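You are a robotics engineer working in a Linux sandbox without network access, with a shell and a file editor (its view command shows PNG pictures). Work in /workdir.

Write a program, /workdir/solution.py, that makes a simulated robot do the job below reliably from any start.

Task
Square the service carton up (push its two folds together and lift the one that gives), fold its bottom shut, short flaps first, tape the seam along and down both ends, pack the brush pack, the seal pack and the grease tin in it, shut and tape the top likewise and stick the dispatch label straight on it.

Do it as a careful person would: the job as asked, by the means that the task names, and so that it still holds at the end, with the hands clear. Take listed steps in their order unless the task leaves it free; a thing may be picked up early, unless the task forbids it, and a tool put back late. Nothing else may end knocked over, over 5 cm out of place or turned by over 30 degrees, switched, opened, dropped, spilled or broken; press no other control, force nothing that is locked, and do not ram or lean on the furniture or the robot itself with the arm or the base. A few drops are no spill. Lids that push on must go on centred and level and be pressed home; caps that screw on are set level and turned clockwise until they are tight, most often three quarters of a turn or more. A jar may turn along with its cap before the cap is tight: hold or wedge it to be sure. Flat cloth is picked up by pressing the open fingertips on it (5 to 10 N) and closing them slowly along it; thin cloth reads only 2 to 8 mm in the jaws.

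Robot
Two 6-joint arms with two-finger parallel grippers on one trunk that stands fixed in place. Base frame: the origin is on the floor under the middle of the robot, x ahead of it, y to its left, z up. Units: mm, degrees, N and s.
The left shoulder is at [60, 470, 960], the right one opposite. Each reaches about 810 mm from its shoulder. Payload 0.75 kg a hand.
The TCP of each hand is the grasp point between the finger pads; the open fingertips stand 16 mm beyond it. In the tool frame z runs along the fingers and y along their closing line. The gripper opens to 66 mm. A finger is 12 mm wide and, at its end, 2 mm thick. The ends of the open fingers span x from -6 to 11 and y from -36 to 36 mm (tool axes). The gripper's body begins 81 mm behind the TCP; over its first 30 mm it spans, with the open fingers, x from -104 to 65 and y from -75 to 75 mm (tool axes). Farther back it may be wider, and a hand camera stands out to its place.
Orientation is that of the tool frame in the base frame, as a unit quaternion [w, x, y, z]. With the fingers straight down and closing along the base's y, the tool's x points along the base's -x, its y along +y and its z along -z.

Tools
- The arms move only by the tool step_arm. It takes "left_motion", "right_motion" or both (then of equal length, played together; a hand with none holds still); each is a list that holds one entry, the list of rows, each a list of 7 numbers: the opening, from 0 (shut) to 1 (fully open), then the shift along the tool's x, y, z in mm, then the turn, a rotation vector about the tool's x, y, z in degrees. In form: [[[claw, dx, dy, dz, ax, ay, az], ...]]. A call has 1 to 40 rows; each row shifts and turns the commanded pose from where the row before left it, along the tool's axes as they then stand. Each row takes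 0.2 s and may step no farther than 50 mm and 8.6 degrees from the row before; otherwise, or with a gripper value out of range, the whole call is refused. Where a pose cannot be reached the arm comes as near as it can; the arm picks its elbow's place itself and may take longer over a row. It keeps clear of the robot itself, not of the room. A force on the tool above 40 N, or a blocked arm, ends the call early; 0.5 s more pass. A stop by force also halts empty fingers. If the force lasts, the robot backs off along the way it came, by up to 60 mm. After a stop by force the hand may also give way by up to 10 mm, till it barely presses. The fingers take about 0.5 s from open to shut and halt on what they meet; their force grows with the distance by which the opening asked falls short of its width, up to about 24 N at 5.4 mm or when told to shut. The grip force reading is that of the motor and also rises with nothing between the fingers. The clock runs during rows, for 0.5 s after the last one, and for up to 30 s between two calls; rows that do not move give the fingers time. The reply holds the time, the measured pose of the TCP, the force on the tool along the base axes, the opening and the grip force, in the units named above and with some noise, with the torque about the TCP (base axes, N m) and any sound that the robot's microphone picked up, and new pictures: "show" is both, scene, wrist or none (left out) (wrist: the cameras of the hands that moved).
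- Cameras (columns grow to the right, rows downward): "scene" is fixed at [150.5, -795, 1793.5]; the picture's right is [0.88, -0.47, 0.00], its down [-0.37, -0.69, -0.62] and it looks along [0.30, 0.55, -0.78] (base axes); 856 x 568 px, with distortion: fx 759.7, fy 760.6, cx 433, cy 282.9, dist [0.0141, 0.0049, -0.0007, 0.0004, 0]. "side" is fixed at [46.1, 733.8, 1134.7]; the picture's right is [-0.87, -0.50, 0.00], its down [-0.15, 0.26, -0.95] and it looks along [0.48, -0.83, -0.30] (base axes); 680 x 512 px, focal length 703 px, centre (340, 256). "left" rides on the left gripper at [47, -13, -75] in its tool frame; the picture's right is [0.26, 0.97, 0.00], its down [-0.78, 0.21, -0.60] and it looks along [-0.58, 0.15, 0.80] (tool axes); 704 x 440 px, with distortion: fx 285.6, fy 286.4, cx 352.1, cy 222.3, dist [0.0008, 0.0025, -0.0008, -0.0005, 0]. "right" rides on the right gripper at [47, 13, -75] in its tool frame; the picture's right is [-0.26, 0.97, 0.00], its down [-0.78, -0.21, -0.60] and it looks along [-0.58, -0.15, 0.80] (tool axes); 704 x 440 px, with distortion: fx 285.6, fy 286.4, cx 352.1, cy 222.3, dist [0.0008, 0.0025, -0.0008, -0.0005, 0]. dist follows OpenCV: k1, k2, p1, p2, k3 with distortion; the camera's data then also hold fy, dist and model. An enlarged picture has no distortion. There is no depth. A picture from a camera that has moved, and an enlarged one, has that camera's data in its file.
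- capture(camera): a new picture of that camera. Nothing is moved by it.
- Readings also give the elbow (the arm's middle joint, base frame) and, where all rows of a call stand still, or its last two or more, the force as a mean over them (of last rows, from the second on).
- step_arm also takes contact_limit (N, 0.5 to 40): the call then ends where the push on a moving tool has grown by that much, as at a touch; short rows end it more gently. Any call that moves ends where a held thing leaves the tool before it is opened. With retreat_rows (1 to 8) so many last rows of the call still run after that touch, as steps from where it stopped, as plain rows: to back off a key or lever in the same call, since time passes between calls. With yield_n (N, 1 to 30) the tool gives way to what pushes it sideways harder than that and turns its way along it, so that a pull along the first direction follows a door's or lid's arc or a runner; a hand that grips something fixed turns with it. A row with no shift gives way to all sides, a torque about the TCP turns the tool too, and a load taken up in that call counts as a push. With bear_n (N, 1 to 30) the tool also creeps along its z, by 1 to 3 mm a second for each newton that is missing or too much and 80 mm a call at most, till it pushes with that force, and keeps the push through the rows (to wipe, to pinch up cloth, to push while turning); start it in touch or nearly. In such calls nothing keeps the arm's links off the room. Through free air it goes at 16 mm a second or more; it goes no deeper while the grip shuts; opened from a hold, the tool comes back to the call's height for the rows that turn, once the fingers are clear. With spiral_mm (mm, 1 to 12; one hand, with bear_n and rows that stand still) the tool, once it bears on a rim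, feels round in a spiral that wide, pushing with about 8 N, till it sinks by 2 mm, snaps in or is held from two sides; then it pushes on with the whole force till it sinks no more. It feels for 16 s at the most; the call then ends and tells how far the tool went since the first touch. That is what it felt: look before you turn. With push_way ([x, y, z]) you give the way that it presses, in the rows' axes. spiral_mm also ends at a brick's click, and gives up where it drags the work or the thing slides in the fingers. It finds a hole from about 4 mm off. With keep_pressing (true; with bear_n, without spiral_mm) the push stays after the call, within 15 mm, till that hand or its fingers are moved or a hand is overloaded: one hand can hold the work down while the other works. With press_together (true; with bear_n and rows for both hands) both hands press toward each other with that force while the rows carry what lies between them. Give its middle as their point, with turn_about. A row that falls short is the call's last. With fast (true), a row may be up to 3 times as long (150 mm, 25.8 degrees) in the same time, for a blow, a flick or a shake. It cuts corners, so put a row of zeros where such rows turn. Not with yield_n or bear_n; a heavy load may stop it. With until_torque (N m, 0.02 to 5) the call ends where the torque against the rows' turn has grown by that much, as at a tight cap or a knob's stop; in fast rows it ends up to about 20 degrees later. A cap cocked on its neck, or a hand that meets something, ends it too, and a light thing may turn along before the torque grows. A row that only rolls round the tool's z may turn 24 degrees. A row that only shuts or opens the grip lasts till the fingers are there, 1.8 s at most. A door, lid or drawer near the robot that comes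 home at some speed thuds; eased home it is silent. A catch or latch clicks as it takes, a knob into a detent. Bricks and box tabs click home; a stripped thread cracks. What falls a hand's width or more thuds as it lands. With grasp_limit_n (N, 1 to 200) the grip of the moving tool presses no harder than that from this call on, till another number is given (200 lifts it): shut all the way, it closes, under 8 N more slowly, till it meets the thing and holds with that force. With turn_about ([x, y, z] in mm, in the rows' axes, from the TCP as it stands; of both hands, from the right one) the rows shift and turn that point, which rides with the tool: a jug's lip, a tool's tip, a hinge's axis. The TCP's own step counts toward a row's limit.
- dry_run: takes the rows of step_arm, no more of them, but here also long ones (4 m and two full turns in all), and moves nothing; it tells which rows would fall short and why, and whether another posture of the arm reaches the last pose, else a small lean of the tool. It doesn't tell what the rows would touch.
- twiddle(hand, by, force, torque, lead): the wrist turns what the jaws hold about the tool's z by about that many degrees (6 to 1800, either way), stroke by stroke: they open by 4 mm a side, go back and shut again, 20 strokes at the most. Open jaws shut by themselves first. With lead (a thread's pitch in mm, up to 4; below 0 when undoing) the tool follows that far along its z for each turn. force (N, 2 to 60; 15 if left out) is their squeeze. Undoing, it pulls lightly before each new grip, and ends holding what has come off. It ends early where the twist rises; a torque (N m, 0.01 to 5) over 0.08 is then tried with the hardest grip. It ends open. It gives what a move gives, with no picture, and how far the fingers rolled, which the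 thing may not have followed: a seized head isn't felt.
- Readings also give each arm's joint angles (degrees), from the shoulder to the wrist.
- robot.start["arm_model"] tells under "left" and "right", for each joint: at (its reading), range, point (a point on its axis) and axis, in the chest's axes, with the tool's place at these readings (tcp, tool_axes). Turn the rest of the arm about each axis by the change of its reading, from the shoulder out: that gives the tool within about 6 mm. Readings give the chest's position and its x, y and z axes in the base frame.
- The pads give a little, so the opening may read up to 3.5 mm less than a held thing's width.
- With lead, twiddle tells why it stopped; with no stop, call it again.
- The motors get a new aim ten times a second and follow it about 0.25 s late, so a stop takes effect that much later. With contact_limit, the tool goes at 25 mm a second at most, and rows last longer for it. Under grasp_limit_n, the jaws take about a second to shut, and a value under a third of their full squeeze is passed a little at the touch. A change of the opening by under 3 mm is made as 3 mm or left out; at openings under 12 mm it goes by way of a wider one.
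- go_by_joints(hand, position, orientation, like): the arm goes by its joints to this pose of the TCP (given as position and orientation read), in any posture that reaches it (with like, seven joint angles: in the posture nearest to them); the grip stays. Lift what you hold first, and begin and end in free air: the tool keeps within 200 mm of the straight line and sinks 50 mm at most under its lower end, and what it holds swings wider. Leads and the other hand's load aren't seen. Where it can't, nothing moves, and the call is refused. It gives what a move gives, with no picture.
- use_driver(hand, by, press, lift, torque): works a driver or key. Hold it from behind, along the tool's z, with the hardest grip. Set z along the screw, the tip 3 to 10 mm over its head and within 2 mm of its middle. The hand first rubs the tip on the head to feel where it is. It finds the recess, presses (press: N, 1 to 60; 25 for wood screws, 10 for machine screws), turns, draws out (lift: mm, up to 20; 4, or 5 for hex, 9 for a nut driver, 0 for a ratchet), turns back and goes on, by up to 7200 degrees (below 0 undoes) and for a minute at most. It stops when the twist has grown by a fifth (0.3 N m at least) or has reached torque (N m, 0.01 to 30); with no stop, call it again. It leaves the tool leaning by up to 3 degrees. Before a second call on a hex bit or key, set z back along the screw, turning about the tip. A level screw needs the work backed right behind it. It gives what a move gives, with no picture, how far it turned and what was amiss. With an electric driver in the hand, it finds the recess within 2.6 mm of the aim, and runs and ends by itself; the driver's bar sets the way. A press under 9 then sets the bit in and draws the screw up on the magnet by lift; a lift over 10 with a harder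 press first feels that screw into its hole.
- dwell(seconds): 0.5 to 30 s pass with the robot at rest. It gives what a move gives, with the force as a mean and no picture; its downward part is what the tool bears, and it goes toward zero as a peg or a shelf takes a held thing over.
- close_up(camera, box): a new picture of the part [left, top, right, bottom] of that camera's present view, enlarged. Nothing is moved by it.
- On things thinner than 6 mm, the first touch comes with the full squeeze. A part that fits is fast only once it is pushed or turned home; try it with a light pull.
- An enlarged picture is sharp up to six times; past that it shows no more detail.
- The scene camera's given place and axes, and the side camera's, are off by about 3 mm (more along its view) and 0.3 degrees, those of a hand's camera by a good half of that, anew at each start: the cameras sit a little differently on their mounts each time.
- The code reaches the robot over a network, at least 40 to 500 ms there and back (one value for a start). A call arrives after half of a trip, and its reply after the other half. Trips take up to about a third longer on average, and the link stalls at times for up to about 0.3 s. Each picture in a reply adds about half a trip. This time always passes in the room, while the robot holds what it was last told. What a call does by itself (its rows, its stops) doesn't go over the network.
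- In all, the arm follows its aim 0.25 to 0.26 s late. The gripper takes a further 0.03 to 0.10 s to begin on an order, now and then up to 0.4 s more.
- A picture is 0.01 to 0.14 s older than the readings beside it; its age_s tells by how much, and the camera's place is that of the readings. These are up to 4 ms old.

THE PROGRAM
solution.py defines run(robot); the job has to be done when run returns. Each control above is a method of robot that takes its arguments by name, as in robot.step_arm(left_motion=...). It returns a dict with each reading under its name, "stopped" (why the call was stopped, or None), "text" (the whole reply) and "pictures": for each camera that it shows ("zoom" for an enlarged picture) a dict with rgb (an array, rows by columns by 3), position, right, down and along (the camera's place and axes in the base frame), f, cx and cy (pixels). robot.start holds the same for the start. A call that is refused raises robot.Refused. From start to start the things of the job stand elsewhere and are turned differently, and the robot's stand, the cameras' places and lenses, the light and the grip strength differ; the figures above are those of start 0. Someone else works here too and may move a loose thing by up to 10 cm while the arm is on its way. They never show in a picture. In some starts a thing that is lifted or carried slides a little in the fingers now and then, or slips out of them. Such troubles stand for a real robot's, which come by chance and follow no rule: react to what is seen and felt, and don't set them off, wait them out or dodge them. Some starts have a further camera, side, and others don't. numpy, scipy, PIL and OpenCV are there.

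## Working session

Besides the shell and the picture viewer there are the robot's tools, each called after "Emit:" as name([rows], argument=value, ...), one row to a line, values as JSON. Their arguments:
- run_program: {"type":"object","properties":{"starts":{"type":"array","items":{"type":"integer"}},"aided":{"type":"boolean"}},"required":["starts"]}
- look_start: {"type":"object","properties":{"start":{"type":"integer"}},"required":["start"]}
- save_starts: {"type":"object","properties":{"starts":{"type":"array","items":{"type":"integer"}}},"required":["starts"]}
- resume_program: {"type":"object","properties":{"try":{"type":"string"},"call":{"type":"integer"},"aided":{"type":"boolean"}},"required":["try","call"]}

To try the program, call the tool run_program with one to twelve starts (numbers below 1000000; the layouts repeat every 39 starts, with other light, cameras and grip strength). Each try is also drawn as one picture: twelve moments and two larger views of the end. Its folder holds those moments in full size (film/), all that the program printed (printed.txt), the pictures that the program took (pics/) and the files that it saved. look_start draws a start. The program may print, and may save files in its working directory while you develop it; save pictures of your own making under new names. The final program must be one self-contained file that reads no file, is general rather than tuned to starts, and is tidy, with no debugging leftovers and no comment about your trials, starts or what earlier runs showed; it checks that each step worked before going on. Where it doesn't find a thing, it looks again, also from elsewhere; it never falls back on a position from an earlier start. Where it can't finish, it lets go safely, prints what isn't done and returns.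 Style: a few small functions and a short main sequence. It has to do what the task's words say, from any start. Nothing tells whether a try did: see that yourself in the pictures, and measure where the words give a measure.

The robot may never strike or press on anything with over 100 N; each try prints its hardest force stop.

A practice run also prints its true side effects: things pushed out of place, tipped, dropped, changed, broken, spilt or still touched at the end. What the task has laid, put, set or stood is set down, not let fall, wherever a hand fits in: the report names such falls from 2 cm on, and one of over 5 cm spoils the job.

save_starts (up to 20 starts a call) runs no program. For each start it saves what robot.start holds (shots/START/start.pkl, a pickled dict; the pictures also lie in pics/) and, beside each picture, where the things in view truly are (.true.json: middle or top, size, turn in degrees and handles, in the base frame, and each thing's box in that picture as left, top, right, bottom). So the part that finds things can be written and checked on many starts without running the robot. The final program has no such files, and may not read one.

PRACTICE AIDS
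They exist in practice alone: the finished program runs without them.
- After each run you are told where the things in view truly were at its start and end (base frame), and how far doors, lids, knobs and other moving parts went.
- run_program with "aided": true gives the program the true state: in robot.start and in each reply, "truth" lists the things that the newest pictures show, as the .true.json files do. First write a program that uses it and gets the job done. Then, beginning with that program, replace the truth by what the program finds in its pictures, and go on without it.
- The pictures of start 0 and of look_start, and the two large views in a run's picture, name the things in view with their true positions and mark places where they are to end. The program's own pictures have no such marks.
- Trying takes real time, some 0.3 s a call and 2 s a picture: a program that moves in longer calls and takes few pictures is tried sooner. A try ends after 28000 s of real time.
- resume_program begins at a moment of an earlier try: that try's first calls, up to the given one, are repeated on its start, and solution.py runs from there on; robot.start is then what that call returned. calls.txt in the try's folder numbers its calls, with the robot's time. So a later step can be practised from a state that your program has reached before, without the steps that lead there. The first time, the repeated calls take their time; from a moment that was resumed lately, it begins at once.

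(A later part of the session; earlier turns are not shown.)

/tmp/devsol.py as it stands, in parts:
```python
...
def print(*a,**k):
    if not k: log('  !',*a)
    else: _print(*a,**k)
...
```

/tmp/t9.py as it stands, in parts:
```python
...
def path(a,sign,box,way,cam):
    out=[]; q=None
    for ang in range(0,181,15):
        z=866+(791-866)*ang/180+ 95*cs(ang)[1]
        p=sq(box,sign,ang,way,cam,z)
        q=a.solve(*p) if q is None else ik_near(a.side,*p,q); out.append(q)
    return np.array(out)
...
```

Emit:
run_program(starts=[240,243,246,249,252,255], aided=false)

```text
start 240: the program ran to its end; ended at 2431 s after 735 calls; force stops 4, the hardest at 58 N; side effects: none; picture: runs/112_start240/film.png
truly, at the start (base frame, mm): service carton middle [426.0, -293.0, 742.0], turned -101.0 degrees; brush pack middle [390.0, 146.0, 755.0], turned 69.0 degrees; service carton inside top [383.0, -284.0, 818.0], turned -101.0 degrees; seal pack middle [292.0, -101.0, 753.0], turned 168.0 degrees; grease tin middle [292.0, 79.0, 757.0], turned -111.0 degrees; dispatch label middle [440.0, -50.0, 815.0], turned -90.0 degrees; label feeder middle [466.0, -50.0, 777.0], turned -90.0 degrees; service carton back wall middle [398.0, -440.0, 751.0], turned to 178.0 degrees (shut 90.0, open 0.0); service carton left wall middle [433.0, -258.0, 748.0], turned to 2.0 degrees (shut 90.0, open 0.0); service carton back top flap middle [485.0, -457.0, 751.0], turned to 0.0 degrees (shut 90.0, open 0.0); service carton front top flap middle [514.0, -309.0, 742.0], turned to 0.0 degrees (shut 90.0, open 0.0); service carton left top flap middle [516.0, -274.0, 748.0], turned to 0.0 degrees (shut 90.0, open 0.0); service carton back bottom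 flap middle [311.0, -423.0, 751.0], turned to 0.0 degrees (shut 90.0, open 0.0); service carton right wall middle [391.0, -474.0, 744.0], turned to 2.0 degrees (shut 90.0, open 0.0); service carton front bottom flap middle [339.0, -276.0, 742.0], turned to 0.0 degrees (shut 90.0, open 0.0); service carton left bottom flap middle [350.0, -242.0, 748.0], turned to 0.0 degrees (shut 90.0, open 0.0)
truly, at the end (base frame, mm): service carton middle [381.0, -107.0, 792.0], turned -8.0 degrees; brush pack middle [314.0, -152.0, 762.0], turned 80.0 degrees; service carton inside top [370.0, -183.0, 748.0], turned -8.0 degrees; seal pack middle [442.0, -164.0, 760.0], turned -96.0 degrees; grease tin middle [379.0, -150.0, 760.0], turned -89.0 degrees; dispatch label middle [440.0, -50.0, 815.0], turned -90.0 degrees; service carton back top flap middle [361.0, -276.0, 877.0], turned to -27.0 degrees (shut 90.0, open 0.0); service carton front top flap middle [377.0, -137.0, 866.0], turned to 52.6 degrees (shut 90.0, open 0.0); service carton left top flap middle [300.0, -171.0, 840.0], turned to 88.4 degrees (shut 90.0, open 0.0); service carton back wall middle [363.0, -259.0, 792.0], turned to 91.8 degrees (shut 90.0, open 0.0); service carton right top flap middle [445.0, -195.0, 842.0], turned to 85.9 degrees (shut 90.0, open 0.0); service carton left wall middle [262.0, -167.0, 792.0], turned to 88.2 degrees (shut 90.0, open 0.0); label feeder middle [466.0, -50.0, 777.0], turned -90.0 degrees; service carton back bottom flap middle [369.0, -222.0, 742.0], turned to 90.0 degrees (shut 90.0, open 0.0); service carton front bottom flap middle [376.0, -144.0, 742.0], turned to 90.0 degrees (shut 90.0, open 0.0); service carton right wall middle [483.0, -199.0, 792.0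], turned to 88.2 degrees (shut 90.0, open 0.0)
truly, parts that move: service carton back wall turns from 90 (shut) to 0 (open) degrees: 178 at the start, 50.3 to 178 on the way, 91.8 at the end; service carton left wall turns from 90 (shut) to 0 (open) degrees: 2 at the start, 2 to 129.7 on the way, 88.2 at the end; service carton back top flap turns from 90 (shut) to 0 (open) degrees: 0 at the start, -51.4 to 1.3 on the way, -27 at the end; service carton front top flap turns from 90 (shut) to 0 (open) degrees: 0 at the start, -51.3 to 90.3 on the way, 52.6 at the end; service carton left top flap turns from 90 (shut) to 0 (open) degrees: 0 at the start, 0 to 133.4 on the way, 88.4 at the end; service carton back bottom flap turns from 90 (shut) to 0 (open) degrees: 0 at the start, -16.6 to 90.3 on the way, 90 at the end; service carton right wall turns from 90 (shut) to 0 (open) degrees: 2 at the start, 2 to 129.7 on the way, 88.2 at the end; service carton front bottom flap turns from 90 (shut) to 0 (open) degrees: 0 at the start, -1.5 to 90.3 on the way, 90 at the end
a move was stopped: stopped in row 13 (right hand): the force on the tool passed its limit at 48 N (the readings are from after the stop); the commanded pose is now the measured one; trying again
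a move was stopped: stopped in row 13 (right hand): the force on the tool passed its limit at 48 N (the readings are from after the stop); the commanded pose is now the measured one; trying again
a move was stopped: stopped in row 13 (right hand): the force on the tool passed its limit at 58 N (the readings are from after the stop); the commanded pose is now the measured one; trying again
Stopped: a move was stopped: stopped in row 13 (right hand): the force on the tool passed its limit at 48 N (the readings are from after the stop); the commanded pose is now the measured one. Not done: folding the top's long flaps, taping the top, sticking the label on, drawing the hands back.

start 243: the program ran to its end; ended at 2393 s after 973 calls; force stops 1, the hardest at 40 N; side effects: none; picture: runs/112_start243/film.png
truly, at the start (base frame, mm): service carton middle [437.0, -236.0, 742.0], turned -63.0 degrees; brush pack middle [292.0, -99.0, 755.0], turned -89.0 degrees; service carton inside top [398.0, -257.0, 818.0], turned -63.0 degrees; seal pack middle [436.0, 50.0, 753.0], turned -124.0 degrees; grease tin middle [416.0, 160.0, 757.0], turned 142.0 degrees; dispatch label middle [545.0, -25.0, 815.0], turned -91.0 degrees; label feeder middle [571.0, -25.0, 777.0], turned -91.0 degrees; service carton back bottom flap middle [428.0, -410.0, 751.0], turned to 0.0 degrees (shut 90.0, open 0.0); service carton back wall middle [506.0, -369.0, 751.0], turned to 178.0 degrees (shut 90.0, open 0.0); service carton right bottom flap middle [447.0, -440.0, 744.0], turned to -0.0 degrees (shut 90.0, open 0.0); service carton right wall middle [523.0, -401.0, 744.0], turned to 2.0 degrees (shut 90.0, open 0.0); service carton left top flap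 middle [496.0, -166.0, 748.0], turned to 0.0 degrees (shut 90.0, open 0.0); service carton left wall middle [421.0, -205.0, 748.0], turned to 2.0 degrees (shut 90.0, open 0.0); service carton front bottom flap middle [358.0, -277.0, 742.0], turned to 0.0 degrees (shut 90.0, open 0.0); service carton left bottom flap middle [346.0, -244.0, 748.0], turned to 0.0 degrees (shut 90.0, open 0.0); service carton back top flap middle [585.0, -328.0, 751.0], turned to 0.0 degrees (shut 90.0, open 0.0)
truly, at the end (base frame, mm): service carton middle [368.0, -55.0, 792.0], turned -18.0 degrees; brush pack middle [297.0, -88.0, 762.0], turned 70.0 degrees; service carton inside top [345.0, -128.0, 748.0], turned -18.0 degrees; seal pack middle [336.0, -13.0, 753.0], turned 159.0 degrees; grease tin middle [376.0, 272.0, 757.0], turned 150.0 degrees; dispatch label middle [545.0, -25.0, 815.0], turned -91.0 degrees; service carton front top flap middle [374.0, -35.0, 875.0], turned to -31.8 degrees (shut 90.0, open 0.0); service carton left top flap middle [240.0, -95.0, 877.0], turned to 1.4 degrees (shut 90.0, open 0.0); service carton left wall middle [239.0, -94.0, 792.0], turned to 89.2 degrees (shut 90.0, open 0.0); service carton right top flap middle [452.0, -162.0, 877.0], turned to 0.0 degrees (shut 90.0, open 0.0); service carton back top flap middle [318.0, -218.0, 877.0], turned to -26.4 degrees (shut 90.0, open 0.0); service carton front bottom flap middle [356.0, -91.0, 742.0], turned to 90.2 degrees (shut 90.0, open 0.0); service carton left bottom flap middle [275.0, -105.0, 746.0], turned to 89.9 degrees (shut 90.0, open 0.0); service carton back wall middle [323.0, -202.0, 792.0], turned to 90.8 degrees (shut 90.0, open 0.0); service carton right wall middle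 [452.0, -162.0, 792.0], turned to 89.2 degrees (shut 90.0, open 0.0); service carton back bottom flap middle [335.0, -165.0, 742.0], turned to 90.1 degrees (shut 90.0, open 0.0)
truly, parts that move: service carton back bottom flap turns from 90 (shut) to 0 (open) degrees: 0 at the start, -17 to 90.3 on the way, 90.1 at the end; service carton back wall turns from 90 (shut) to 0 (open) degrees: 178 at the start, 49.8 to 178 on the way, 90.8 at the end; service carton right bottom flap turns from 90 (shut) to 0 (open) degrees: -0 at the start, -0 to 132.5 on the way, 89.9 at the end; service carton right wall turns from 90 (shut) to 0 (open) degrees: 2 at the start, 2 to 130.2 on the way, 89.2 at the end; service carton left top flap turns from 90 (shut) to 0 (open) degrees: 0 at the start, 0 to 5.5 on the way, 1.4 at the end; service carton left wall turns from 90 (shut) to 0 (open) degrees: 2 at the start, 2 to 130.2 on the way, 89.2 at the end; service carton front bottom flap turns from 90 (shut) to 0 (open) degrees: 0 at the start, -1.5 to 90.3 on the way, 90.2 at the end; service carton left bottom flap turns from 90 (shut) to 0 (open) degrees: 0 at the start, 0 to 124.7 on the way, 89.9 at the end
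the seal pack is not in the hand; trying again
a move was stopped: stopped in row 3 (left hand): the force on the tool passed its limit at 40 N (the readings are from after the stop); the commanded pose is now the measured one; trying again
there is no way to hand the seal pack on; trying again
there is no way to hand the seal pack on; trying again
there is no way to hand the seal pack on; trying again
there is no way to hand the seal pack on; trying again
a move was stopped: stopped in row 4 (left hand): the held thing left the tool; the commanded pose is now the measured one; trying again
there is no way to hand the seal pack on; trying again
there is no way to hand the seal pack on; trying again
there is no way to hand the seal pack on; trying again
there is no way to hand the seal pack on; trying again
a move was stopped: stopped in row 4 (left hand): the held thing left the tool; the commanded pose is now the measured one; trying again
Stopped: there is no way to hand the seal pack on. Not done: packing the seal pack, packing the grease tin, folding the top's short flaps, folding the top's long flaps, taping the top, sticking the label on, drawing the hands back.

start 246: the program ran to its end; ended at 3278 s after 1025 calls; force stops 0; side effects: none; picture: runs/112_start246/film.png
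truly, at the start (base frame, mm): service carton middle [483.0, -175.0, 742.0], turned -120.0 degrees; brush pack middle [336.0, 43.0, 755.0], turned 26.0 degrees; service carton inside top [445.0, -152.0, 818.0], turned -120.0 degrees; seal pack middle [483.0, 193.0, 753.0], turned 78.0 degrees; grease tin middle [386.0, 166.0, 757.0], turned -111.0 degrees; dispatch label middle [506.0, 33.0, 815.0], turned -60.0 degrees; service carton back bottom flap middle [331.0, -260.0, 751.0], turned to 0.0 degrees (shut 90.0, open 0.0); service carton back wall middle [408.0, -304.0, 751.0], turned to 178.0 degrees (shut 90.0, open 0.0); service carton right bottom flap middle [317.0, -292.0, 744.0], turned to -0.0 degrees (shut 90.0, open 0.0); service carton front bottom flap middle [406.0, -130.0, 742.0], turned to 0.0 degrees (shut 90.0, open 0.0); service carton right wall middle [390.0, -335.0, 744.0], turned to 2.0 degrees (shut 90.0, open 0.0); service carton left bottom flap middle [427.0, -102.0, 748.0], turned to 0.0 degrees (shut 90.0, open 0.0); service carton left wall middle [501.0, -144.0, 748.0], turned to 2.0 degrees (shut 90.0, open 0.0); service carton back top flap middle [485.0, -349.0, 751.0], turned to 0.0 degrees (shut 90.0, open 0.0); service carton right top flap middle [464.0, -377.0, 744.0], turned to -0.0 degrees (shut 90.0, open 0.0); service carton front top flap middle [560.0, -219.0, 742.0], turned to 0.0 degrees (shut 90.0, open 0.0)
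truly, at the end (base frame, mm): service carton middle [384.0, -92.0, 792.0], turned -4.0 degrees; brush pack middle [314.0, -139.0, 762.0], turned 86.0 degrees; service carton inside top [379.0, -168.0, 748.0], turned -4.0 degrees; seal pack middle [450.0, -144.0, 760.0], turned 89.0 degrees; grease tin middle [383.0, -137.0, 760.0], turned 19.0 degrees; dispatch label middle [373.0, -143.0, 845.0], turned -94.0 degrees
truly, parts that move: service carton back bottom flap turns from 90 (shut) to 0 (open) degrees: 0 at the start, -16.4 to 90.4 on the way, 90 at the end; service carton back wall turns from 90 (shut) to 0 (open) degrees: 178 at the start, 47.9 to 178 on the way, 91.4 at the end; service carton right bottom flap turns from 90 (shut) to 0 (open) degrees: -0 at the start, -0 to 132.7 on the way, 89.7 at the end; service carton front bottom flap turns from 90 (shut) to 0 (open) degrees: 0 at the start, -1.5 to 90.4 on the way, 90 at the end; service carton right wall turns from 90 (shut) to 0 (open) degrees: 2 at the start, 2 to 132.1 on the way, 88.6 at the end; service carton left bottom flap turns from 90 (shut) to 0 (open) degrees: 0 at the start, 0 to 129.5 on the way, 89.7 at the end; service carton left wall turns from 90 (shut) to 0 (open) degrees: 2 at the start, 2 to 132.1 on the way, 88.6 at the end; service carton back top flap turns from 90 (shut) to 0 (open) degrees: 0 at the start, -47.3 to 90.4 on the way, 90.1 at the end
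the grease tin is not in the hand; trying again
the grease tin has got out of reach; trying again
The carton is packed, taped and labelled.

start 249: the program ran to its end; ended at 1191 s after 416 calls; force stops 0; side effects: none; picture: runs/112_start249/film.png
truly, at the start (base frame, mm): service carton middle [495.0, -100.0, 742.0], turned -103.0 degrees; brush pack middle [362.0, 147.0, 755.0], turned -49.0 degrees; service carton inside top [452.0, -90.0, 818.0], turned -103.0 degrees; seal pack middle [409.0, 282.0, 753.0], turned -6.0 degrees; grease tin middle [364.0, 364.0, 757.0], turned -124.0 degrees; dispatch label middle [564.0, 152.0, 815.0], turned -83.0 degrees; service carton back bottom flap middle [374.0, -225.0, 751.0], turned to 0.0 degrees (shut 90.0, open 0.0); service carton front bottom flap middle [409.0, -79.0, 742.0], turned to 0.0 degrees (shut 90.0, open 0.0); service carton left bottom flap middle [421.0, -46.0, 748.0], turned to 0.0 degrees (shut 90.0, open 0.0); service carton right bottom flap middle [370.0, -260.0, 744.0], turned to -0.0 degrees (shut 90.0, open 0.0); service carton back wall middle [460.0, -246.0, 751.0], turned to 178.0 degrees (shut 90.0, open 0.0); service carton left wall middle [503.0, -66.0, 748.0], turned to 2.0 degrees (shut 90.0, open 0.0); service carton right wall middle [452.0, -280.0, 744.0], turned to 2.0 degrees (shut 90.0, open 0.0); service carton back top flap middle [547.0, -267.0, 751.0], turned to 0.0 degrees (shut 90.0, open 0.0); service carton front top flap middle [582.0, -121.0, 742.0], turned to 0.0 degrees (shut 90.0, open 0.0); service carton left top flap middle [586.0, -86.0, 748.0], turned to 0.0 degrees (shut 90.0, open 0.0)
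truly, at the end (base frame, mm): service carton middle [495.0, -100.0, 742.0], turned -103.0 degrees; brush pack middle [326.0, 37.0, 762.0], turned -40.0 degrees; service carton inside top [452.0, -90.0, 818.0], turned -103.0 degrees; seal pack middle [409.0, 282.0, 753.0], turned -6.0 degrees; grease tin middle [364.0, 364.0, 757.0], turned -124.0 degrees; dispatch label middle [564.0, 152.0, 815.0], turned -83.0 degrees; service carton left bottom flap middle [421.0, -46.0, 748.0], turned to 0.0 degrees (shut 90.0, open 0.0); service carton front bottom flap middle [409.0, -79.0, 742.0], turned to 0.0 degrees (shut 90.0, open 0.0); service carton left wall middle [503.0, -66.0, 748.0], turned to 2.0 degrees (shut 90.0, open 0.0); label feeder middle [589.0, 155.0, 777.0], turned -83.0 degrees; service carton back bottom flap middle [374.0, -225.0, 751.0], turned to 0.0 degrees (shut 90.0, open 0.0); service carton left top flap middle [586.0, -86.0, 748.0], turned to 0.0 degrees (shut 90.0, open 0.0); service carton right bottom flap middle [370.0, -260.0, 744.0], turned to -0.0 degrees (shut 90.0, open 0.0); service carton front top flap middle [582.0, -121.0, 742.0], turned to 0.0 degrees (shut 90.0, open 0.0); service carton back wall middle [460.0, -246.0, 751.0], turned to 178.0 degrees (shut 90.0, open 0.0)
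truly, parts that move: service carton back bottom flap turns from 90 (shut) to 0 (open) degrees: 0 at the start, 0 to 0 on the way, 0 at the end; service carton front bottom flap turns from 90 (shut) to 0 (open) degrees: 0 at the start, 0 to 0 on the way, 0 at the end; service carton left bottom flap turns from 90 (shut) to 0 (open) degrees: 0 at the start, 0 to 0 on the way, 0 at the end; service carton right bottom flap turns from 90 (shut) to 0 (open) degrees: -0 at the start, -0 to -0 on the way, -0 at the end; service carton back wall turns from 90 (shut) to 0 (open) degrees: 178 at the start, 178 to 178 on the way, 178 at the end; service carton left wall turns from 90 (shut) to 0 (open) degrees: 2 at the start, 2 to 2 on the way, 2 at the end; service carton right wall turns from 90 (shut) to 0 (open) degrees: 2 at the start, 2 to 2 on the way, 2 at the end; service carton back top flap turns from 90 (shut) to 0 (open) degrees: 0 at the start, 0 to 0 on the way, 0 at the end
the brush pack is not in the hand; trying again
the brush pack is not in the hand; trying again
the brush pack is not in the hand; trying again
the brush pack is not in the hand; trying again
the brush pack is not in the hand; trying again
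the brush pack is not in the hand; trying again
the brush pack is not in the hand; trying again
the brush pack is not in the hand; trying again
the brush pack is not in the hand; trying again
the brush pack is not in the hand; trying again
the brush pack is not in the hand; trying again
the brush pack is not in the hand; trying again
the brush pack is not in the hand; trying again
the brush pack is not in the hand; trying again
the brush pack is not in the hand; trying again
Stopped: the brush pack is not in the hand. Not done: squaring the carton up, standing it up, folding the bottom's short flaps, folding the bottom's long flaps, taping the bottom, turning the carton over, opening the top wide, packing the brush pack, packing the seal pack, packing the grease tin, folding the top's short flaps, folding the top's long flaps, taping the top, sticking the label on, drawing the hands back.

start 252: the program ran to its end; ended at 2467 s after 779 calls; force stops 0; side effects: none; picture: runs/112_start252/film.png
truly, at the start (base frame, mm): service carton middle [444.0, -225.0, 742.0], turned -98.0 degrees; brush pack middle [327.0, -26.0, 755.0], turned 61.0 degrees; service carton inside top [400.0, -219.0, 818.0], turned -98.0 degrees; seal pack middle [353.0, 134.0, 753.0], turned 116.0 degrees; grease tin middle [516.0, 195.0, 757.0], turned -123.0 degrees; dispatch label middle [512.0, 64.0, 815.0], turned -98.0 degrees; service carton back wall middle [423.0, -373.0, 751.0], turned to 178.0 degrees (shut 90.0, open 0.0); service carton back top flap middle [511.0, -385.0, 751.0], turned to 0.0 degrees (shut 90.0, open 0.0); label feeder middle [538.0, 60.0, 777.0], turned -98.0 degrees; service carton back bottom flap middle [335.0, -361.0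, 751.0], turned to 0.0 degrees (shut 90.0, open 0.0); service carton front top flap middle [532.0, -237.0, 742.0], turned to 0.0 degrees (shut 90.0, open 0.0); service carton left wall middle [449.0, -190.0, 748.0], turned to 2.0 degrees (shut 90.0, open 0.0); service carton right bottom flap middle [334.0, -396.0, 744.0], turned to -0.0 degrees (shut 90.0, open 0.0); service carton left top flap middle [533.0, -202.0, 748.0], turned to 0.0 degrees (shut 90.0, open 0.0); service carton front bottom flap middle [356.0, -213.0, 742.0], turned to 0.0 degrees (shut 90.0, open 0.0); service carton left bottom flap middle [364.0, -178.0, 748.0], turned to 0.0 degrees (shut 90.0, open 0.0)
truly, at the end (base frame, mm): service carton middle [406.0, -97.0, 792.0], turned -9.0 degrees; brush pack middle [335.0, -140.0, 762.0], turned 80.0 degrees; service carton inside top [394.0, -173.0, 748.0], turned -9.0 degrees; seal pack middle [467.0, -159.0, 760.0], turned -98.0 degrees; grease tin middle [403.0, -140.0, 760.0], turned 17.0 degrees; dispatch label middle [391.0, -142.0, 845.0], turned -100.0 degrees
truly, parts that move: service carton back wall turns from 90 (shut) to 0 (open) degrees: 178 at the start, 51 to 178 on the way, 90.8 at the end; service carton back top flap turns from 90 (shut) to 0 (open) degrees: 0 at the start, -49.3 to 90.4 on the way, 90.1 at the end; service carton back bottom flap turns from 90 (shut) to 0 (open) degrees: 0 at the start, -14.6 to 90.4 on the way, 90 at the end; service carton front top flap turns from 90 (shut) to 0 (open) degrees: 0 at the start, -52.3 to 90.4 on the way, 90.3 at the end; service carton left wall turns from 90 (shut) to 0 (open) degrees: 2 at the start, 2 to 129 on the way, 89.2 at the end; service carton right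 bottom flap turns from 90 (shut) to 0 (open) degrees: -0 at the start, -0 to 132.7 on the way, 89.7 at the end; service carton left top flap turns from 90 (shut) to 0 (open) degrees: 0 at the start, 0 to 135.5 on the way, 90 at the end; service carton front bottom flap turns from 90 (shut) to 0 (open) degrees: 0 at the start, -1.5 to 90.4 on the way, 90 at the end
The carton is packed, taped and labelled.

start 255: the program ran to its end; ended at 2738 s after 868 calls; force stops 0; side effects: none; picture: runs/112_start255/film.png
truly, at the start (base frame, mm): service carton middle [401.0, -198.0, 742.0], turned -94.0 degrees; brush pack middle [335.0, 25.0, 755.0], turned 84.0 degrees; service carton inside top [357.0, -194.0, 818.0], turned -94.0 degrees; seal pack middle [298.0, 150.0, 753.0], turned -2.0 degrees; grease tin middle [403.0, 250.0, 757.0], turned 136.0 degrees; dispatch label middle [494.0, 96.0, 815.0], turned -110.0 degrees; service carton left wall middle [404.0, -163.0, 748.0], turned to 2.0 degrees (shut 90.0, open 0.0); service carton left top flap middle [489.0, -169.0, 748.0], turned to 0.0 degrees (shut 90.0, open 0.0); service carton front top flap middle [490.0, -205.0, 742.0], turned to 0.0 degrees (shut 90.0, open 0.0); service carton back wall middle [390.0, -347.0, 751.0], turned to 178.0 degrees (shut 90.0, open 0.0); service carton back top flap middle [478.0, -354.0, 751.0], turned to 0.0 degrees (shut 90.0, open 0.0); service carton left bottom flap middle [319.0, -156.0, 748.0], turned to 0.0 degrees (shut 90.0, open 0.0); service carton front bottom flap middle [313.0, -191.0, 742.0], turned to 0.0 degrees (shut 90.0, open 0.0); service carton back bottom flap middle [301.0, -340.0, 751.0], turned to 0.0 degrees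 (shut 90.0, open 0.0); label feeder middle [518.0, 88.0, 777.0], turned -110.0 degrees; red tape gun middle [412.0, -542.0, 769.0], turned 19.0 degrees
truly, at the end (base frame, mm): service carton middle [361.0, -78.0, 792.0], turned -10.0 degrees; brush pack middle [286.0, -125.0, 762.0], turned 77.0 degrees; service carton inside top [348.0, -153.0, 748.0], turned -10.0 degrees; seal pack middle [404.0, -139.0, 760.0], turned 83.0 degrees; grease tin middle [351.0, -119.0, 760.0], turned -63.0 degrees; dispatch label middle [342.0, -124.0, 845.0], turned -100.0 degrees
truly, parts that move: service carton left wall turns from 90 (shut) to 0 (open) degrees: 2 at the start, 2 to 127.6 on the way, 89.4 at the end; service carton left top flap turns from 90 (shut) to 0 (open) degrees: 0 at the start, 0 to 130.2 on the way, 90 at the end; service carton front top flap turns from 90 (shut) to 0 (open) degrees: 0 at the start, -51.7 to 90.4 on the way, 90.3 at the end; service carton back wall turns from 90 (shut) to 0 (open) degrees: 178 at the start, 52.4 to 178 on the way, 90.6 at the end; service carton back top flap turns from 90 (shut) to 0 (open) degrees: 0 at the start, -48 to 90.4 on the way, 90.1 at the end; service carton left bottom flap turns from 90 (shut) to 0 (open) degrees: 0 at the start, 0 to 130.6 on the way, 89.7 at the end; service carton front bottom flap turns from 90 (shut) to 0 (open) degrees: 0 at the start, -1.5 to 90.4 on the way, 90 at the end; service carton back bottom flap turns from 90 (shut) to 0 (open) degrees: 0 at the start, -16.7 to 90.4 on the way, 90 at the end
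the brush pack is not in the hand; trying again
the brush pack has got out of reach; trying again
The carton is packed, taped and labelled.
```

```bash
cd /workdir; python3 - <<'E'
from PIL import Image
import glob
o=Image.new('RGB',(1280,800))
for i,(s) in enumerate((240,243,249)):
    im=Image.open(f'/workdir/runs/112_start{s}/film.png'); o.paste(im.crop((0,600,640,1000)),(640*(i%2),400*(i//2)))
fs=sorted(glob.glob('/workdir/runs/112_start249/pics/*_left.png')); print(len(fs),fs[-6:])
o.paste(Image.open(fs[-1]).resize((640,400)),(640,400)); o.save('/tmp/m.png')
E
```

```text
45 ['/workdir/runs/112_start249/pics/412_left.png', '/workdir/runs/112_start249/pics/418_left.png', '/workdir/runs/112_start249/pics/434_left.png', '/workdir/runs/112_start249/pics/440_left.png', '/workdir/runs/112_start249/pics/455_left.png', '/workdir/runs/112_start249/pics/461_left.png']
```

View /tmp/m.png

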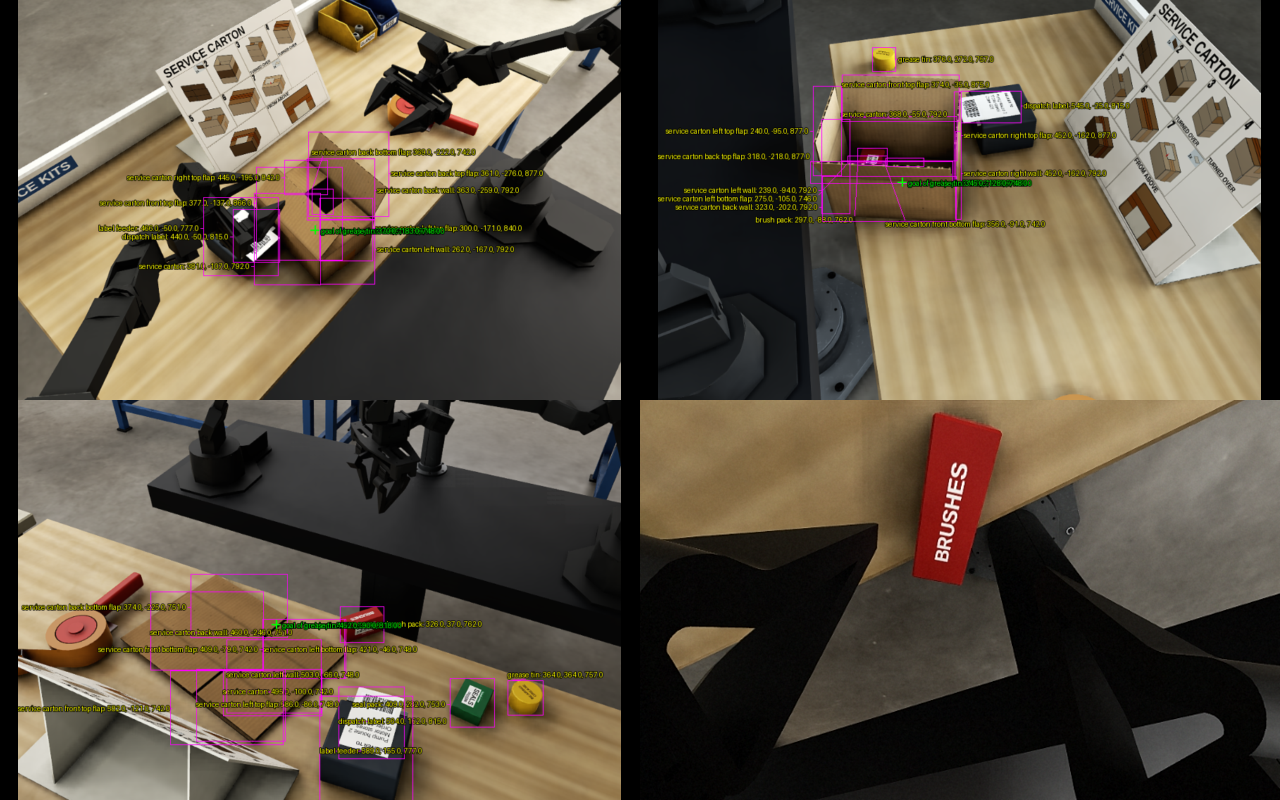

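```bash
cd /workdir && python3 - <<'E'
from PIL import Image, ImageDraw
import glob,os
fs=sorted(glob.glob('/workdir/runs/112_start243/pics/*.png'),key=lambda f:int(os.path.basename(f).split('_')[0]))
print(' '.join(os.path.basename(f)[:-4].replace('_','')[:5] for f in fs if int(os.path.basename(f).split('_')[0])>400)[:900])
sel=[f for f in fs if 'left' in f and int(os.path.basename(f).split('_')[0])>480][:16]
o=Image.new('RGB',(1408,880))
for i,f in enumerate(sel):
    im=Image.open(f).resize((352,220)); ImageDraw.Draw(im).text((4,4),os.path.basename(f),fill=(255,255,0)); o.paste(im,(352*(i%4),220*(i//4)))
o.save('/tmp/m.png')
E
sed -n '690,735p' runs/112_start240/calls.txt | awk '{printf "%s:%s:%s ", $1,int($2),substr($4,1,4)} END{print ""}'
```

```text
423ri 425zo 430le 447ri 449zo 453le 455zo 458le 464le 465zo 481ri 485zo 491ri 492zo 508ri 511ri 513zo 514zo 517le 523le 524zo 540ri 544zo 550ri 551zo 562ri 564zo 568le 570zo 573le 580le 581zo 591ri 594zo 598le 600zo 603le 605zo 608le 612le 613zo 624zo 627le 634ri 638zo 641le 642zo 645le 647zo 650le 654le 655zo 666zo 669le 676ri 679zo 682le 684zo 687le 689zo 692le 697le 698zo 709zo 712le 719ri 722zo 725le 727zo 730le 732zo 735le 739le 740zo 751zo 754le 762ri 765zo 768le 770zo 773le 775zo 778le 782le 783zo 795ri 798zo 801le 803zo 806le 808zo 811le 816le 817zo 828zo 831le 838ri 841zo 844le 846zo 849le 851zo 854le 858le 859zo 870zo 873le 881ri 884zo 887le 889zo 892le 894zo 897le 901le 902zo 913zo 916le 923ri 926zo 929le 931zo 934le 936zo 939le 943le 944zo 956zo 959le 966ri 969zo 972le 974zo 977le 979zo 982le 986le 987zo 999ri 1002z 1005l 1007z 1010l 1012z 1015l 1020l 1021z 1032z 1035l
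690:2307:dwel 691:2307:capt 692:2309:step 693:2315:step 694:2316:go_b 695:2320:step 696:2324:step 697:2324:step 698:2330:step 699:2331:go_b 700:2337:step 701:2340:step 702:2342:step 703:2343:step 704:2345:step 705:2347:step 706:2348:step 707:2351:step 708:2357:step 709:2358:go_b 710:2364:step 711:2365:dwel 712:2366:capt 713:2374:step 714:2374:clos 715:2378:step 716:2379:go_b 717:2384:step 718:2385:dwel 719:2386:capt 720:2388:step 721:2394:step 722:2395:go_b 723:2399:step 724:2402:step 725:2403:step 726:2409:step 727:2410:go_b 728:2416:step 729:2419:step 730:2421:step 731:2422:step 732:2424:step 733:2426:step 734:2427:step 735:2430:step 
```

View /tmp/m.png

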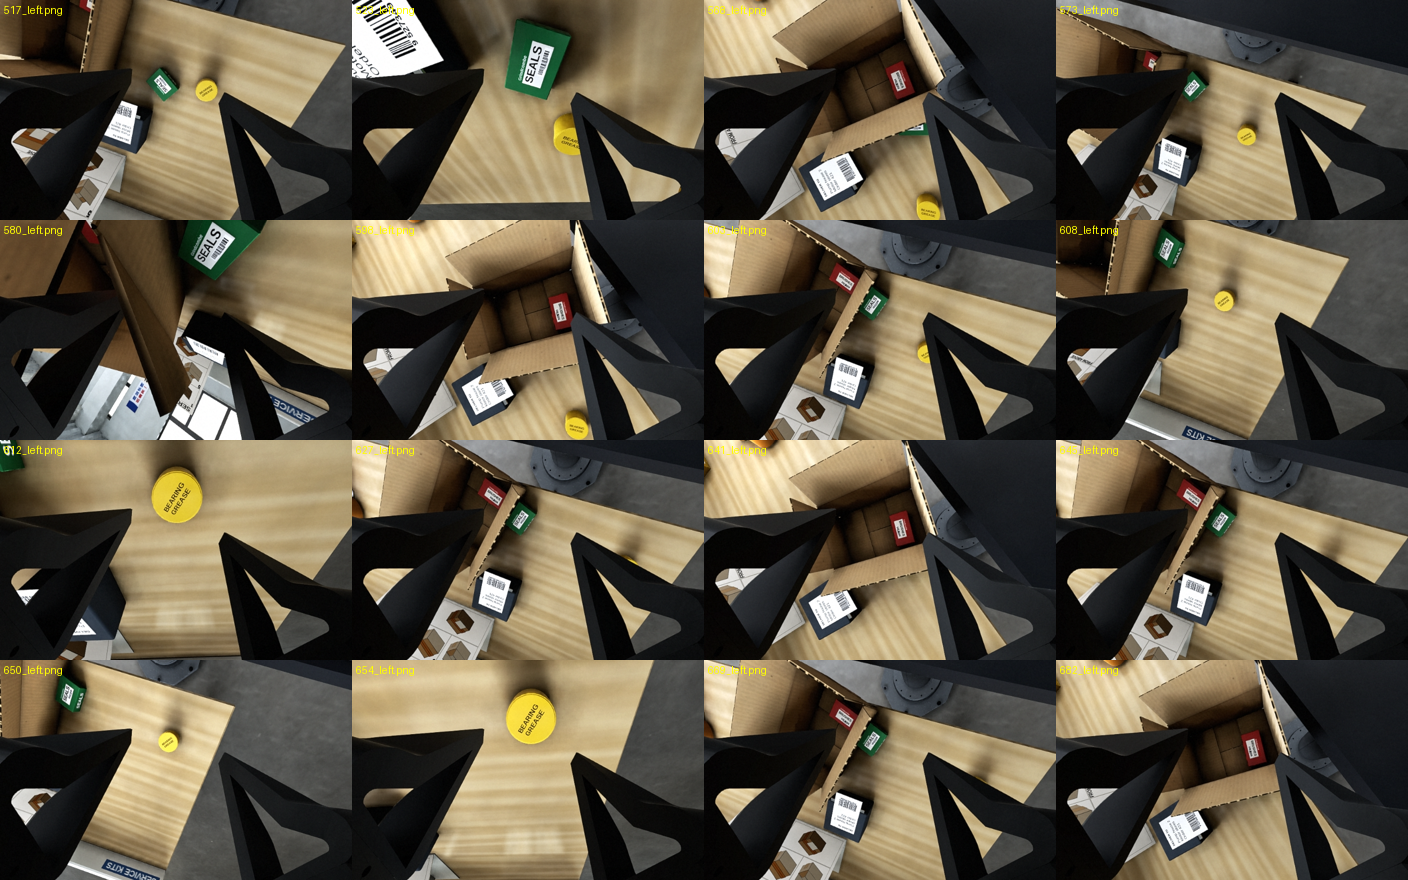

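```bash
cd /workdir && python3 - <<'E'
from PIL import Image, ImageDraw
import glob,os
n=lambda f:int(os.path.basename(f).split('_')[0])
fs=sorted(glob.glob('/workdir/runs/112_start249/pics/*.png'),key=n)
sel=[f for f in fs if n(f)>58 and 'right' not in f][:12]
o=Image.new('RGB',(1280,600))
for i,f in enumerate(sel):
    im=Image.open(f).resize((320,200)); ImageDraw.Draw(im).text((4,4),os.path.basename(f),fill=(255,255,0)); o.paste(im,(320*(i%4),200*(i//4)))
o.save('/tmp/m.png')
E
grep -n "^BRUSH\|^SEAL\|^TIN" -A1 src/e_things.py | cut -c1-170; sed -n '60,110p' runs/112_start249/calls.txt | awk '{printf "%s:%s:%s ", $1,int($2),substr($4,1,4)} END{print ""}'
```

```text
98:BRUSH = Kind("brush pack", red, 27, [oblong(80, 45)], 180, [(80, 45, 0, 0, 30)])
99:SEAL = Kind("seal pack", green, 24, [oblong(70, 52)], 180, [(70, 52, 0, 0, 26)])
100:TIN = Kind("grease tin", lemon, 30, [ring(25)], 1, [(46, 46, 0, 0, 34)], [level(ring(25), 34)])
101-LABEL = Kind("dispatch label", white, 75, [oblong(114, 76)], 180, [(118, 120, 26, 0, 75), (114, 76, 0, 0, 75)],
60:165:dwel 61:165:capt 62:166:step 63:174:step 64:174:clos 65:183:step 66:189:step 67:190:dwel 68:190:capt 69:200:step 70:200:clos 71:208:step 72:209:dwel 73:209:capt 74:213:step 75:216:step 76:217:dwel 77:218:capt 78:218:clos 79:220:step 80:221:step 81:227:step 82:229:step 83:230:step 84:232:step 85:233:step 86:238:step 87:238:clos 88:241:step 89:243:dwel 90:243:capt 91:247:step 92:251:step 93:252:dwel 94:253:capt 95:253:clos 96:255:step 97:256:step 98:260:step 99:262:step 100:263:step 101:265:step 102:267:step 103:271:step 104:272:step 105:273:clos 106:276:step 107:278:dwel 108:278:capt 109:279:step 110:288:step 
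```

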